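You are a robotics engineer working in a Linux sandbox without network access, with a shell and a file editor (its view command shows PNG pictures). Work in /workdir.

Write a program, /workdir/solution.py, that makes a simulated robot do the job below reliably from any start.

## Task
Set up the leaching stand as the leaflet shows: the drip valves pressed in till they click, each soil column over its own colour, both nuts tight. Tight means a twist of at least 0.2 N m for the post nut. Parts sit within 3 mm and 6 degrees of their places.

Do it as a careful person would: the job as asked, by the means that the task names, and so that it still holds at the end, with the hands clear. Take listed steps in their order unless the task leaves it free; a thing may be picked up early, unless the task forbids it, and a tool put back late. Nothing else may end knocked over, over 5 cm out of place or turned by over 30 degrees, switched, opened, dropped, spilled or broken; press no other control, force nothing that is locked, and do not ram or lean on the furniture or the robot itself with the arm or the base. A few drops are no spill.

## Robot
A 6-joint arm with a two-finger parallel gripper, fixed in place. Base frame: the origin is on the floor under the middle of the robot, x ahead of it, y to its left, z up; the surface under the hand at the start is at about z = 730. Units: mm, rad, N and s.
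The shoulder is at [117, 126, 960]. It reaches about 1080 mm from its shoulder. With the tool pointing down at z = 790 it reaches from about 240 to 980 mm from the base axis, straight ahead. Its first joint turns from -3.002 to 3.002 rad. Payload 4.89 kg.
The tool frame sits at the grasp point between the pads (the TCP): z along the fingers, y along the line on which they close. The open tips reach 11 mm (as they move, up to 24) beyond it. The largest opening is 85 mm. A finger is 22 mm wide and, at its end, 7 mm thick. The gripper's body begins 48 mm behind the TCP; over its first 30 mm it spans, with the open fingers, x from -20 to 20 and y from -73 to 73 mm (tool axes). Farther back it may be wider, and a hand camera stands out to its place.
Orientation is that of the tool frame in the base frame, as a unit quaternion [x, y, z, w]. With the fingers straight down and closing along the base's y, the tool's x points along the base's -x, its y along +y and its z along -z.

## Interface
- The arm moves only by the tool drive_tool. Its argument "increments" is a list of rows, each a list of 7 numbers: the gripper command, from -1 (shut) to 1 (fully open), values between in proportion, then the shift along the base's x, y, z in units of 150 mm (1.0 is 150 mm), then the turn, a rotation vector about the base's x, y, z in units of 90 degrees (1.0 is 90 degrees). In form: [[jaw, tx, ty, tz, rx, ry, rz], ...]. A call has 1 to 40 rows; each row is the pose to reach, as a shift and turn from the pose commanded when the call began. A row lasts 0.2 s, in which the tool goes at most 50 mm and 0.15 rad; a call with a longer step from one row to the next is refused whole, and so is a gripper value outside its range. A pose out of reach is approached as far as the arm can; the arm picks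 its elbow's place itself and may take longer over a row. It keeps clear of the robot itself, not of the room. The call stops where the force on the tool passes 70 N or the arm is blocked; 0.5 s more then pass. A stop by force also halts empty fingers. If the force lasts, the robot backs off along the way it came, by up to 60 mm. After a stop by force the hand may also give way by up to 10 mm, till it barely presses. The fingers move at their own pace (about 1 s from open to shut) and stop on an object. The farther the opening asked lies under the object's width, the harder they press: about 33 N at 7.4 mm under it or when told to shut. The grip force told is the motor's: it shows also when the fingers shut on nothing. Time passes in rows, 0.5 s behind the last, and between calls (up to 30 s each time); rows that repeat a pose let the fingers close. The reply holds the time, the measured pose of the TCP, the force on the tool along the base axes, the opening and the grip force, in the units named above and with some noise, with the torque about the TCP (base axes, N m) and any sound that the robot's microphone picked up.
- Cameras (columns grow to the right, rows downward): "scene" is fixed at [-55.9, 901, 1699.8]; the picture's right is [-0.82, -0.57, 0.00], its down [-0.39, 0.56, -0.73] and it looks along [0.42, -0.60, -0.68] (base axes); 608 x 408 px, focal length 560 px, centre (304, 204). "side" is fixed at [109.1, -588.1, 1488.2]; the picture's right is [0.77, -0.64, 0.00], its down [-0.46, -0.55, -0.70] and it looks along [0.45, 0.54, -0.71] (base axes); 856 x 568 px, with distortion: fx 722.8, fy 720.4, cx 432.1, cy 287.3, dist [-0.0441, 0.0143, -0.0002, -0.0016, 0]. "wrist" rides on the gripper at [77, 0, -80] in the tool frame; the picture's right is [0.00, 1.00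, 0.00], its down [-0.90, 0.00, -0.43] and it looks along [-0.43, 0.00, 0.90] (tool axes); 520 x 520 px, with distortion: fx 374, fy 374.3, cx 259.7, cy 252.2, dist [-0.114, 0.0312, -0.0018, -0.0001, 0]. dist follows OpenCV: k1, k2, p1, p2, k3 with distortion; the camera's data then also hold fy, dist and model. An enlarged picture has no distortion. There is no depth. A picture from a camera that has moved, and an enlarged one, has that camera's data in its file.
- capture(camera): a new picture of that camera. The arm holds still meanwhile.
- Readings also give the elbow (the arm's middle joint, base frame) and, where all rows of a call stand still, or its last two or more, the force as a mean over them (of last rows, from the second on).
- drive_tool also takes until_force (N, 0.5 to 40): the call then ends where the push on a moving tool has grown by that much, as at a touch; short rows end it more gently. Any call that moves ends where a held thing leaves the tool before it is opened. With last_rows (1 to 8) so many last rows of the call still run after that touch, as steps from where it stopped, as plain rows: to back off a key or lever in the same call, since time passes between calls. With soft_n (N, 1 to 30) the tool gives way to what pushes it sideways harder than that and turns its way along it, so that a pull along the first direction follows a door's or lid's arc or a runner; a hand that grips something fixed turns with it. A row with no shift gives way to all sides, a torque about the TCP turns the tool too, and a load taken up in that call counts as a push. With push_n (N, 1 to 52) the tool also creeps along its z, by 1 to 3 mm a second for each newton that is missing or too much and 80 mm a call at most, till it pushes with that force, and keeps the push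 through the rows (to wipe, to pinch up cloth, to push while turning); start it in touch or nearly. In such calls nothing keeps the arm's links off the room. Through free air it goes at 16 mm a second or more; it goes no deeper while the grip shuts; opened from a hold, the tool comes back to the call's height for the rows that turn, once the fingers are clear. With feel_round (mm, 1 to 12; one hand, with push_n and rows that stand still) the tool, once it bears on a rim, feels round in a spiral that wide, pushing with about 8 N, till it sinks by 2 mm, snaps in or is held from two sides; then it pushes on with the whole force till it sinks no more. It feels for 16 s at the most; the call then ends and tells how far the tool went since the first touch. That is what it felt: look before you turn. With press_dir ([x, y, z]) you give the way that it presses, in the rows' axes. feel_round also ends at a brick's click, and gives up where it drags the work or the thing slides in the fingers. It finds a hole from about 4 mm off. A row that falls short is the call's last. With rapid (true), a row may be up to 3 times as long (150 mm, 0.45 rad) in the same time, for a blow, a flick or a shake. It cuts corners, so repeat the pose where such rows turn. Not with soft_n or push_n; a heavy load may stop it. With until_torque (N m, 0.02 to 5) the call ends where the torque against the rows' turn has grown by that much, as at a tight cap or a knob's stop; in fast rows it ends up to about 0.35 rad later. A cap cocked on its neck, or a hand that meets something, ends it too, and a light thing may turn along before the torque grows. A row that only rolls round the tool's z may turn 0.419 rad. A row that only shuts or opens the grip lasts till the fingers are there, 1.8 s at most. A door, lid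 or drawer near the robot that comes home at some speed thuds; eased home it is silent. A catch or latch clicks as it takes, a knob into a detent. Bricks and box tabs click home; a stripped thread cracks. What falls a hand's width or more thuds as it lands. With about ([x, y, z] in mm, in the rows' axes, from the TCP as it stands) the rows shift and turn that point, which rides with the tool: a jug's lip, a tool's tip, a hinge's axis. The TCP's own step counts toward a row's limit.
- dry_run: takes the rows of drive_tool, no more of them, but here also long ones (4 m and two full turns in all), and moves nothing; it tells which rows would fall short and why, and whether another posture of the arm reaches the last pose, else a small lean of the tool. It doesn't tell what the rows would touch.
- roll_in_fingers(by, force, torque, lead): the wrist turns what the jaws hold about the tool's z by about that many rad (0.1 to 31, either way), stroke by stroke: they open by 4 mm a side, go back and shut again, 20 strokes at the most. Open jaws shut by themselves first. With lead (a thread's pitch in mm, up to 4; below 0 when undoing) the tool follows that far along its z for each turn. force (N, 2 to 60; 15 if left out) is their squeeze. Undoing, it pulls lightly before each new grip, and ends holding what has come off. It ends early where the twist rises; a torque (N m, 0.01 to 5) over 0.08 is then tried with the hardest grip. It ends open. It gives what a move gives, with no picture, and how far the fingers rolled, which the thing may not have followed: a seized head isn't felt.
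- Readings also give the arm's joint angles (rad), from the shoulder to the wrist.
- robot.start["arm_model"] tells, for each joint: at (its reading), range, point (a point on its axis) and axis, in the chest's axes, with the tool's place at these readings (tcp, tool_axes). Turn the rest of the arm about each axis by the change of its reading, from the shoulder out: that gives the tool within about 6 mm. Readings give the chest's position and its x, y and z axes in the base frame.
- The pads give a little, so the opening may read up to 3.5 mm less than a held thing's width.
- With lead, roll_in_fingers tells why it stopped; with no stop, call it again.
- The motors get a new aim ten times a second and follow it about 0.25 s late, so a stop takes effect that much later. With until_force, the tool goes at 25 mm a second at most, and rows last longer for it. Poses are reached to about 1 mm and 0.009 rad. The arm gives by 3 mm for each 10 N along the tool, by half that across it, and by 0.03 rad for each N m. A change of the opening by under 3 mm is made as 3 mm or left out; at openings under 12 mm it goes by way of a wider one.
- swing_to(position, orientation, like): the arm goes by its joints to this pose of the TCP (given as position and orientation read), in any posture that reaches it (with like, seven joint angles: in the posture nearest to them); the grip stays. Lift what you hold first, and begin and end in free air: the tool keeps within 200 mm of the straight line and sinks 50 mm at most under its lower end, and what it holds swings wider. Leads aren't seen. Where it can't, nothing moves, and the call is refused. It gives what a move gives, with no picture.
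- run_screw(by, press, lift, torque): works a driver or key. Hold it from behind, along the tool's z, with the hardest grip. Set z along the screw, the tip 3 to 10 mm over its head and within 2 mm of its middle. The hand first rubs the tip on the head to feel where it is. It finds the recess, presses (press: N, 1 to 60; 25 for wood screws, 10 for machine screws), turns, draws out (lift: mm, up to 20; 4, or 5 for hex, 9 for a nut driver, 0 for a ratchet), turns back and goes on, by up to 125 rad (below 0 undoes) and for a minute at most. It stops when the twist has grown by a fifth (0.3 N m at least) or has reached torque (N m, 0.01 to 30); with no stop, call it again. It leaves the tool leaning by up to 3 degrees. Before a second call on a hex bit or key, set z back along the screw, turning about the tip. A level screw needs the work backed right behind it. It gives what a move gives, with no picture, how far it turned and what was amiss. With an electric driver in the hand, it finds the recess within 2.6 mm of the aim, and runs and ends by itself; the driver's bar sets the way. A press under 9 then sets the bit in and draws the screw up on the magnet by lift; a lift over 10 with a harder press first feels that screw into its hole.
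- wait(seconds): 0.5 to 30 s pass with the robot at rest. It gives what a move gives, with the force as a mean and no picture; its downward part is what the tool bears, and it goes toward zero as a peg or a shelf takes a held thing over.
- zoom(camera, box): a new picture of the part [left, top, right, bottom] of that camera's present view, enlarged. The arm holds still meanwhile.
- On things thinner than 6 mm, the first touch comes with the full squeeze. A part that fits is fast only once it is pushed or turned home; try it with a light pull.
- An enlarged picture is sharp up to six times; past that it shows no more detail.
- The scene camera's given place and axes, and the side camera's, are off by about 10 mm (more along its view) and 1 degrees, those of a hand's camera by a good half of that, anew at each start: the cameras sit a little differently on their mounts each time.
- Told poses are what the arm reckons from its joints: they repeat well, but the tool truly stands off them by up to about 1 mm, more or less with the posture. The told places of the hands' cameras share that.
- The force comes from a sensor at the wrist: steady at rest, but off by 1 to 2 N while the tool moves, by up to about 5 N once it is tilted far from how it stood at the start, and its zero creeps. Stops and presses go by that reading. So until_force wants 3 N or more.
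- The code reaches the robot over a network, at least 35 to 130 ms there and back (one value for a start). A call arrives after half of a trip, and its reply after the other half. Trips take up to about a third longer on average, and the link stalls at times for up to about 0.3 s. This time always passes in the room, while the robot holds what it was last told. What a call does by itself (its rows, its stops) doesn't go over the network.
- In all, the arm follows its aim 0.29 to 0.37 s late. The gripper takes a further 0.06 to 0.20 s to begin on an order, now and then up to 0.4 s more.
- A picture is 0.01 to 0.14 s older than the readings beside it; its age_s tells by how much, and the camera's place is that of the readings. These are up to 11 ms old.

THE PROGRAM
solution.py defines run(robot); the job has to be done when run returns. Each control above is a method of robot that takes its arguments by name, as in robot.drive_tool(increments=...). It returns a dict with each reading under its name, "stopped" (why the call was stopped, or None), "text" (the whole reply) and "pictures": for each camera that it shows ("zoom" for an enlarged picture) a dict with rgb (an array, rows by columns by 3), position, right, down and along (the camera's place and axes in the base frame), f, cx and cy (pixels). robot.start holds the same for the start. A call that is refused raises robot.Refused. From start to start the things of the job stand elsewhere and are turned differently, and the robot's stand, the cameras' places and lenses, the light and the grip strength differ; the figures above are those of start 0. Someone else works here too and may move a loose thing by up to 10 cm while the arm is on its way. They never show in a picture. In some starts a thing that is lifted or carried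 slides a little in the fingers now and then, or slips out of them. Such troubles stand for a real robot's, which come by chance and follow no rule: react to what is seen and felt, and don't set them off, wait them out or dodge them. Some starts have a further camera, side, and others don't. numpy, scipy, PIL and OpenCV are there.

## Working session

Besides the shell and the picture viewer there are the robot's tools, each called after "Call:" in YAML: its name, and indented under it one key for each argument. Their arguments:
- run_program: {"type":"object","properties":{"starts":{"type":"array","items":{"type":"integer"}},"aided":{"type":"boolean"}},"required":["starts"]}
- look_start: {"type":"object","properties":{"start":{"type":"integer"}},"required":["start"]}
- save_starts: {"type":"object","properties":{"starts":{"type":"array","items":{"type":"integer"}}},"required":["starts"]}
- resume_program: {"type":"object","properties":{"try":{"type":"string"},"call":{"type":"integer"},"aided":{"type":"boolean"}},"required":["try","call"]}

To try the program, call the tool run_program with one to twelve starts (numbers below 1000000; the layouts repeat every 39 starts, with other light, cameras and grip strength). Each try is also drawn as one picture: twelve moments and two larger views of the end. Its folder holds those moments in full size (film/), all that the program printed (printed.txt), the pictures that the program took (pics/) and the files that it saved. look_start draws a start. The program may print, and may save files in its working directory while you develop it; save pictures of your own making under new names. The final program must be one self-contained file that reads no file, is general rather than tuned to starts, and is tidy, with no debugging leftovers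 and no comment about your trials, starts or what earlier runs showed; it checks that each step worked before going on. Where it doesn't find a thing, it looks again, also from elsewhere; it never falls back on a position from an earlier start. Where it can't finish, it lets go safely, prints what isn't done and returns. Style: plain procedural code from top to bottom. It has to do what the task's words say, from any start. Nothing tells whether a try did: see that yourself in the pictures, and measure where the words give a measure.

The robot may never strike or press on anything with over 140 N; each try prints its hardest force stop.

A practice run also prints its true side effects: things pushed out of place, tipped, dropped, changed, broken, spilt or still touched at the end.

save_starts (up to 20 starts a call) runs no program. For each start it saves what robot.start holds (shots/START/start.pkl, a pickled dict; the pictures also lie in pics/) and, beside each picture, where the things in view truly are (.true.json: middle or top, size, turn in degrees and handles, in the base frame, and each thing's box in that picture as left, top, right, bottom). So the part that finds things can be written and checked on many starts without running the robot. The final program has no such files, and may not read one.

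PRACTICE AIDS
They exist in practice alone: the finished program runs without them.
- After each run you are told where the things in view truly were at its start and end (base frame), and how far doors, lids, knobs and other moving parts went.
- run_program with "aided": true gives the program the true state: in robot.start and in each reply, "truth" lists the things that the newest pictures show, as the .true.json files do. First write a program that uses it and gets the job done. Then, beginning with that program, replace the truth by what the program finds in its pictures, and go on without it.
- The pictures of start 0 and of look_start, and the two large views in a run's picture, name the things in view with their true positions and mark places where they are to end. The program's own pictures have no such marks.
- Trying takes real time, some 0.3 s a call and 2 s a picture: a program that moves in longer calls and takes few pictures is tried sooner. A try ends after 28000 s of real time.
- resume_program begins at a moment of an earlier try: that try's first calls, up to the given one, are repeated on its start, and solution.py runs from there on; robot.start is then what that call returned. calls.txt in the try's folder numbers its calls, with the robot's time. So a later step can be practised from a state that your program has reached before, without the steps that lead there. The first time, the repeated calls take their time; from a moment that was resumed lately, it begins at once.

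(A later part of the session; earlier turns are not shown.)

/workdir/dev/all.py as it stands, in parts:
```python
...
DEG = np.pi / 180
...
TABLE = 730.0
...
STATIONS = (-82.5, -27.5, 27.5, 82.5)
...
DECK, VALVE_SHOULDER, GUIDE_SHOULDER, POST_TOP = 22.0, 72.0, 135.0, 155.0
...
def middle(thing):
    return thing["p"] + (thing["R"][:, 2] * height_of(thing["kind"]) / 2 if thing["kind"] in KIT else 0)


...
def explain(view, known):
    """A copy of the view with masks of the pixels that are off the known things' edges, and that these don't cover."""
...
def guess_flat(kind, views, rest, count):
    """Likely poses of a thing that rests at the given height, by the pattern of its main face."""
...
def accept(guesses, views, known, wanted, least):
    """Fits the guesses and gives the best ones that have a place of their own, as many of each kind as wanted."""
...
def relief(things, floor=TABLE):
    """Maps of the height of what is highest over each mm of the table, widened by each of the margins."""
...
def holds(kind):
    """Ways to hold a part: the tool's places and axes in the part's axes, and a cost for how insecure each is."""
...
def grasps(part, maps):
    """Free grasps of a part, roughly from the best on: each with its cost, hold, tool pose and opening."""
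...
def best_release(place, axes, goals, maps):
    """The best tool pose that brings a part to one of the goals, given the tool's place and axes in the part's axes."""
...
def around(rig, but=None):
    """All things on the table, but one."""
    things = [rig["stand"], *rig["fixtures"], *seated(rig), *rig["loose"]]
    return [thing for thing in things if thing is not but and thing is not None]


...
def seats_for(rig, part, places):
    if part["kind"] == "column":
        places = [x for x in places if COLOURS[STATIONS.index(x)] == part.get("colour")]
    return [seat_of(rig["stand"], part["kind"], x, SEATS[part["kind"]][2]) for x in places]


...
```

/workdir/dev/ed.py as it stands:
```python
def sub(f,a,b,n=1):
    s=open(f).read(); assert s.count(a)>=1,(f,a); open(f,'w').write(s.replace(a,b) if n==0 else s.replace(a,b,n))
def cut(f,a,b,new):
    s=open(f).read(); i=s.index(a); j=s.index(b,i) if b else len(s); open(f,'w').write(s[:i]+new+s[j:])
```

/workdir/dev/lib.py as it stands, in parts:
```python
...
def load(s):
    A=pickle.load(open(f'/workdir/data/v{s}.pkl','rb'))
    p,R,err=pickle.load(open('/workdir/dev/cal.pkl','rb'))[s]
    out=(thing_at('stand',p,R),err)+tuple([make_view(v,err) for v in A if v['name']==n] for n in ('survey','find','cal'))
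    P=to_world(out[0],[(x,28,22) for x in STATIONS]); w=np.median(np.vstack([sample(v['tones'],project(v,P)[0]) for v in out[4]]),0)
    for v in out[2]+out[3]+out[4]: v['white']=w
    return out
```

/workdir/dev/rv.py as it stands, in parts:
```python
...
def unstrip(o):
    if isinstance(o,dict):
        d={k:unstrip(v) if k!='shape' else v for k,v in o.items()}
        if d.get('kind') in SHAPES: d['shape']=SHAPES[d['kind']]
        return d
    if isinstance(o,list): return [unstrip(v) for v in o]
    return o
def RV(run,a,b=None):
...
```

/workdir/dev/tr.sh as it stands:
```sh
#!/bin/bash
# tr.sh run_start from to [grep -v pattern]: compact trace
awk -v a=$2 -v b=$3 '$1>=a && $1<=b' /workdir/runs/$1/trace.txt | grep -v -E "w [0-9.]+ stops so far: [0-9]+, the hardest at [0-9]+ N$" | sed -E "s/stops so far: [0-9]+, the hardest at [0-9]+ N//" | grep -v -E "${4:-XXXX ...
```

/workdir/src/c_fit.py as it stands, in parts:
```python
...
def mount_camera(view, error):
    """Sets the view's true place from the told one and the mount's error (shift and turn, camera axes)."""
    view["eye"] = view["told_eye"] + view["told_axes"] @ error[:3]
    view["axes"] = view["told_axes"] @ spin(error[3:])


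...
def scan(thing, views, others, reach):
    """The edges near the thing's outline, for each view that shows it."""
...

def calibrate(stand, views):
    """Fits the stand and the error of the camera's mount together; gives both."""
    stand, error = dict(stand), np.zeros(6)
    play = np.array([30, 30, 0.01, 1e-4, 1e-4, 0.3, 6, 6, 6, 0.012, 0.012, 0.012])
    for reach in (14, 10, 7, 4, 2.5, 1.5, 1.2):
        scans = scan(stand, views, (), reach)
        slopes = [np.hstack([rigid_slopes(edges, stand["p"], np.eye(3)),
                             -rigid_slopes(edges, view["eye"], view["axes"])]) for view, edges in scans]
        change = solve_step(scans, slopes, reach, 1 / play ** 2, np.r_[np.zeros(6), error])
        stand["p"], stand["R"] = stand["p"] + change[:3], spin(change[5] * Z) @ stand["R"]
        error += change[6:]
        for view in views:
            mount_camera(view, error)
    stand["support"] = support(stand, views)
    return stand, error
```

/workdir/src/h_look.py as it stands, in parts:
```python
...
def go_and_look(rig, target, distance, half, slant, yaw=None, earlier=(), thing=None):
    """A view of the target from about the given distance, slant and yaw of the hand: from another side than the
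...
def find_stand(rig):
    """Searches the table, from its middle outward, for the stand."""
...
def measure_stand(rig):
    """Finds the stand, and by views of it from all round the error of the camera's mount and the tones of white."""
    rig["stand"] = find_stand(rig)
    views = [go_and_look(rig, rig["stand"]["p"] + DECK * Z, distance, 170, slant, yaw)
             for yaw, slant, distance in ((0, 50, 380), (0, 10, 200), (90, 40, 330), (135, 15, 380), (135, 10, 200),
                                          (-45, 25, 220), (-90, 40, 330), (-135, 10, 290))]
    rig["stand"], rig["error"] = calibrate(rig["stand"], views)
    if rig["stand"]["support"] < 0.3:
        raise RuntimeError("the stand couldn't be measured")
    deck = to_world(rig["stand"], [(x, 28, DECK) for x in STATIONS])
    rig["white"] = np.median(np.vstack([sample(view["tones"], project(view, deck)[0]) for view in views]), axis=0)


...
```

View /workdir/pics/m.png

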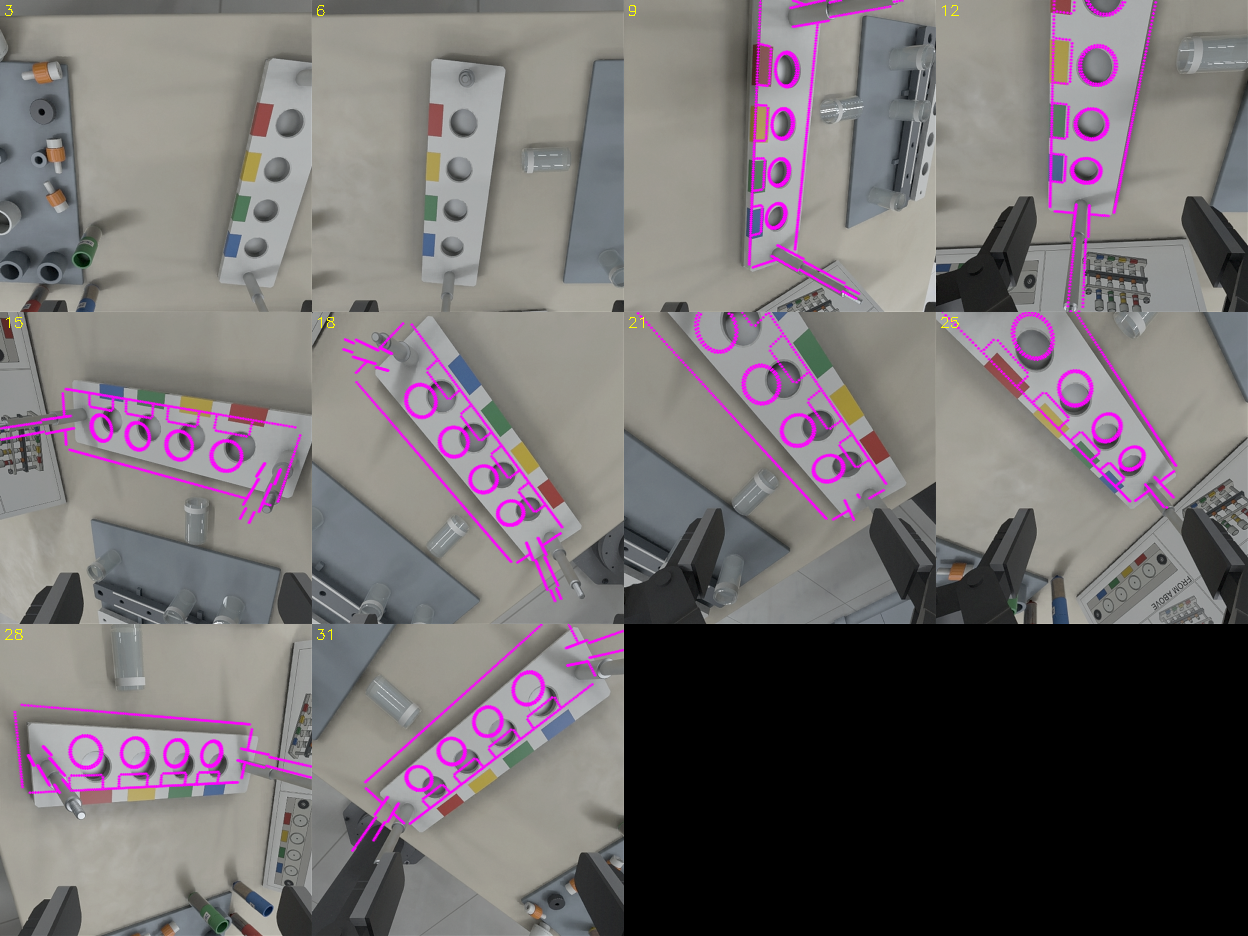

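```bash
cd /workdir && python - <<'EOF'
exec(open('dev/ed.py').read())
cut('src/c_fit.py','def calibrate','        scans = scan(stand','''def calibrate(stand, error, views):
    """Fits the stand and the error of the camera's mount together, from first guesses of both."""
    stand, error = dict(stand), error.copy()
    play = np.array([30, 30, 0.01, 1e-4, 1e-4, 0.3, 6, 6, 6, 0.012, 0.012, 0.012])
    for reach in (18, 14, 10, 7, 4, 2.5, 1.5, 1.2):
''')
cut('src/h_look.py','''    rig["stand"] = find_stand(rig)
    views = [go''','''    if rig["stand"]["support"] < 0.3''','''    rig["stand"], views = find_stand(rig), []
    for yaw, slant, distance in ((0, 10, 200), (-45, 25, 220), (-90, 40, 330), (-135, 10, 290),
                                 (0, 50, 380), (90, 40, 330), (135, 15, 380), (135, 10, 200)):
        views.append(go_and_look(rig, rig["stand"]["p"] + DECK * Z, distance, 170, slant, yaw))
        rig["stand"], rig["error"] = calibrate(rig["stand"], rig["error"], views)
''')
EOF
cd dev; cat >> rv.py <<'EOF'
def RG(run,n):
    "the last saved state of a run at or before call n"
    f=[f for f in sorted(glob.glob(f'/workdir/runs/{run}/rig*.pkl')) if int(os.path.basename(f)[3:-4])<=n][-1]
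    return unstrip(pickle.load(open(f,'rb')))
EOF
cat > t17.py <<'EOF'
from rv import *
rng=np.random.default_rng(0)
for s in (14,0,1,6,16,17,20,21,22,48,90,102):
    V=RV(f'018_start{s}',0,33)[:10]; out=[]
    for trial in range(3):
        e=np.r_[rng.normal(0,5,3),rng.normal(0,.01,3)]*(trial>0); W=[]
        for v in V:
            w=dict(v); mount_camera(w,e); w['told_eye'],w['told_axes']=w['eye'],w['axes']; W.append(w)
        st=accept(guess_flat('stand',[explain(v,[]) for v in W[:2]],TABLE,4),W[:2],[],{'stand':1},.1)
        if not st: out.append('notfound'); continue
        st=st[0]; err=np.zeros(6); U=[]
        for k in (3,7,8,9,2,4,5,6):
            mount_camera(W[k],err); U.append(W[k]); st,err=calibrate(st,err,U)
        out.append('%s s%.2f e%s'%(st['p'][:2],st['support'],err[:3].round(0)))
    print(s,*out,flush=True)
EOF
python t17.py
cat > t18.py <<'EOF'
from rv import *
for run,n in (('018_start1',295),('018_start20',345),('018_start102',330)):
    rig=RG(run,n); part=[t for t in rig['loose'] if t['kind']=='vial'][0]; maps=relief(around(rig,part))
    xs=[x for x in STATIONS if ('vial',x) not in rig['filled']]; print(run,xs,middle(part),part['R'][:,2])
    P,A,I=holds('vial'); sl=np.round(np.arctan2(-A[:,0,2],-A[:,2,2])/DEG)
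    G={}
    for g in grasps(part,maps): G[sl[g['hold']]]=min(G.get(sl[g['hold']],99),round(g['cost'],1))
    Rl={}
    for h in range(len(P)):
        if abs(sl[h])<70: Rl[sl[h]]=min(Rl.get(sl[h],99),round(best_release(P[h],A[h],seats_for(rig,part,xs),maps)['cost'],1))
    print({int(k):float(v) for k,v in sorted(G.items())}); print({int(k):float(v) for k,v in Rl.items()})
EOF
python t18.py; bash tr.sh 018_start20 121 152 | cut -c1-150
```

```text
14 [692.61 112.28] s0.67 e[-7. -3. -2.] [692.61 112.28] s0.67 e[-14.  -8.   2.] [692.61 112.28] s0.67 e[ 4. -2.  5.]
0 [578.97  93.97] s0.44 e[1. 3. 4.] [578.97  93.97] s0.44 e[-3.  2.  8.] [578.97  93.97] s0.44 e[6. 4. 5.]
1 [562.86 -18.14] s0.64 e[ 2.  5. -2.] [562.86 -18.14] s0.64 e[-4.  1. -3.] [562.86 -18.14] s0.64 e[-7. -2. -4.]
6 [578.38   5.83] s0.68 e[-2. -3.  5.] [578.38   5.83] s0.68 e[ 0.  3. -4.] [578.38   5.83] s0.68 e[-10. -10.   2.]
16 [581.11  90.31] s0.66 e[-0. -7.  4.] [581.1   90.31] s0.66 e[ -0. -17.   3.] [581.1   90.31] s0.66 e[  6. -10.   2.]
17 [536.57   1.75] s0.63 e[ 2. -1. -5.] [536.57   1.75] s0.63 e[2. 2. 2.] [536.57   1.75] s0.63 e[ 3.  5. -9.]
20 [533.85  85.89] s0.69 e[ 5. -3.  4.] [571.58 125.74] s0.51 e[ 2.  1. -3.] [533.85  85.89] s0.69 e[ 2. -7.  3.]
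21 [755.97  47.23] s0.71 e[-0. -1. 10.] [755.97  47.23] s0.71 e[-2. -7. 11.] [755.97  47.23] s0.71 e[12. -7.  9.]
22 [674.99  -6.37] s0.61 e[ 0. -1. -3.] [674.99  -6.37] s0.61 e[ 1. -2.  2.] [674.99  -6.37] s0.61 e[-1. -1.  3.]
48 [682.26  47.28] s0.70 e[3. 2. 2.] [682.26  47.28] s0.70 e[-5. -2. -3.] [682.26  47.28] s0.70 e[-0.  3.  9.]
90 [648.48 111.4 ] s0.71 e[-4. -1.  3.] [648.49 111.4 ] s0.71 e[-1. -8.  1.] [648.48 111.4 ] s0.71 e[-9. -0.  4.]
102 [516.92  42.4 ] s0.68 e[  3.  -5. -16.] [516.92  42.4 ] s0.68 e[ -1.  -3. -16.] [516.92  42.4 ] s0.68 e[  3. -17. -12.]
018_start1 [82.5] [ 653.54 -107.11  744.85] [-0.99  0.16  0.  ]
{-90: 1.3, 90: 0.6, 105: 0.6}
{-60: 2.5, -45: 1.1, -30: 0.5, -15: 0.2, 0: 0.1, 15: 0.2, 30: 0.5, 45: 1.1, 60: 1.9}
018_start20 [-27.5, 82.5] [658.4   21.42 744.37] [-1.   -0.04  0.  ]
{-90: 1.4, 90: 0.6, 105: 0.6}
{-60: 1.9, -45: 1.1, -30: 0.5, -15: 0.2, 0: 0.1, 15: 0.2, 30: 0.5, 45: 1.1, 60: 1.9}
018_start102 [-82.5] [622.59 184.62 744.62] [-0.96 -0.29  0.  ]
{90: 0.6, 105: 0.6, 120: 0.7}
{-60: 2.5, -45: 1.1, -30: 0.5, -15: 0.2, 0: 0.1, 15: 0.2, 30: 0.5, 45: 1.1, 60: 1.9}
121 confirm <vial [546.4 289.9 765.3] ax[0 0 100] m0.57 s0.57 T[.6 .1 -.3]>
121 pick vial {c0.2 p[546.4 289.9 790.5] tilt0 o48}
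131 pick -> True
133 . [519.1 73.9 890.9] F [.3 .1 .3] w .0 stopped in row 22: the held thing left the tool; the commanded pose is now the measured one
133 TRAVEL FAILED [519.1 73.9 890.9] [514.9 66. 791.3] .2289130260817114
134 search_near [518.9 74.1 891.8]
146 new <vial [601. 249.1 753.2] ax[-1 95 32] m0.36 s0.36>
146 missing {} cpu 3
146 fit_one vial [4]
152 confirm <vial [700.9 312.3 765.7] ax[0 0 100] m0.58 s0.58 T[.1 .7 -.7]>
152 pick vial {c0.2 p[700.9 312.3 790.9] tilt0 o48}
```

```bash
cd /workdir/dev && C=2 S=1 M=0 python rv.py 018_start20 134-146; grep -n "heard" ../runs/018_*/trace.txt | head; sed -n 130,136p ../runs/018_start20/calls.txt | cut -c1-200; grep -h "load d" ../runs/018_*/trace.txt | awk '{gsub(/[\[\]]/," "); if ($5*$5+$7*$7>6 || $9*$9>9) print}' | head
```

```text
../runs/018_start16/trace.txt:548:1463  2387         . [590.5 452.3 863.8] F [ 0.8 -1.7 -0.9] w 0.0 heard: thud | stopped in row 10: the held thing left the tool; the commanded pose is now the measured one
130 193.9 s drive_tool
131 195.7 s drive_tool
132 197.3 s drive_tool
133 202.8 s drive_tool
134 203.8 s drive_tool
135 209.2 s drive_tool
136 210.4 s drive_tool
 269   411          load d  -1.   0.  -0.7  rot 4.3 s0.50  T  1.6  0.8 -0.6 
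 252   398          load d  -0.1  0.  -0.1  rot 3.1 s0.58  T 0.9 0.6 0.5 
 606  1045          load d  -1.1  0.   8.   rot 6.0 s0.59  T -0.2  0.5  0.2 
 179   268      load d   1.9  0.  -2.8  rot -1.0 s0.31  T -1.3  1.1 -2.9 
 189   282      load d   4.9  0.  -4.8  rot -6.5 s0.29  T -4.8  5.1 -7.2 
 206   310    load d  -7.7  0.   8.1  rot 6.4 s0.56  T -0.4 -0.1  0.4 
 387   633    load d  -2.1  0.   4.5  rot 0.1 s0.82  T -0.4  0.4  0.8 
 507   814    load d  -2.3  0.   6.   rot 0.0 s0.82  T -0.8 -0.3  1.1 
 590   945    load d  -1.2  0.   3.5  rot -0.2 s0.82  T -0.6 -0.3  1.  
 670  1076    load d  -1.6  0.   5.3  rot 0.1 s0.82  T -0.6 -0.6  1.6 
```

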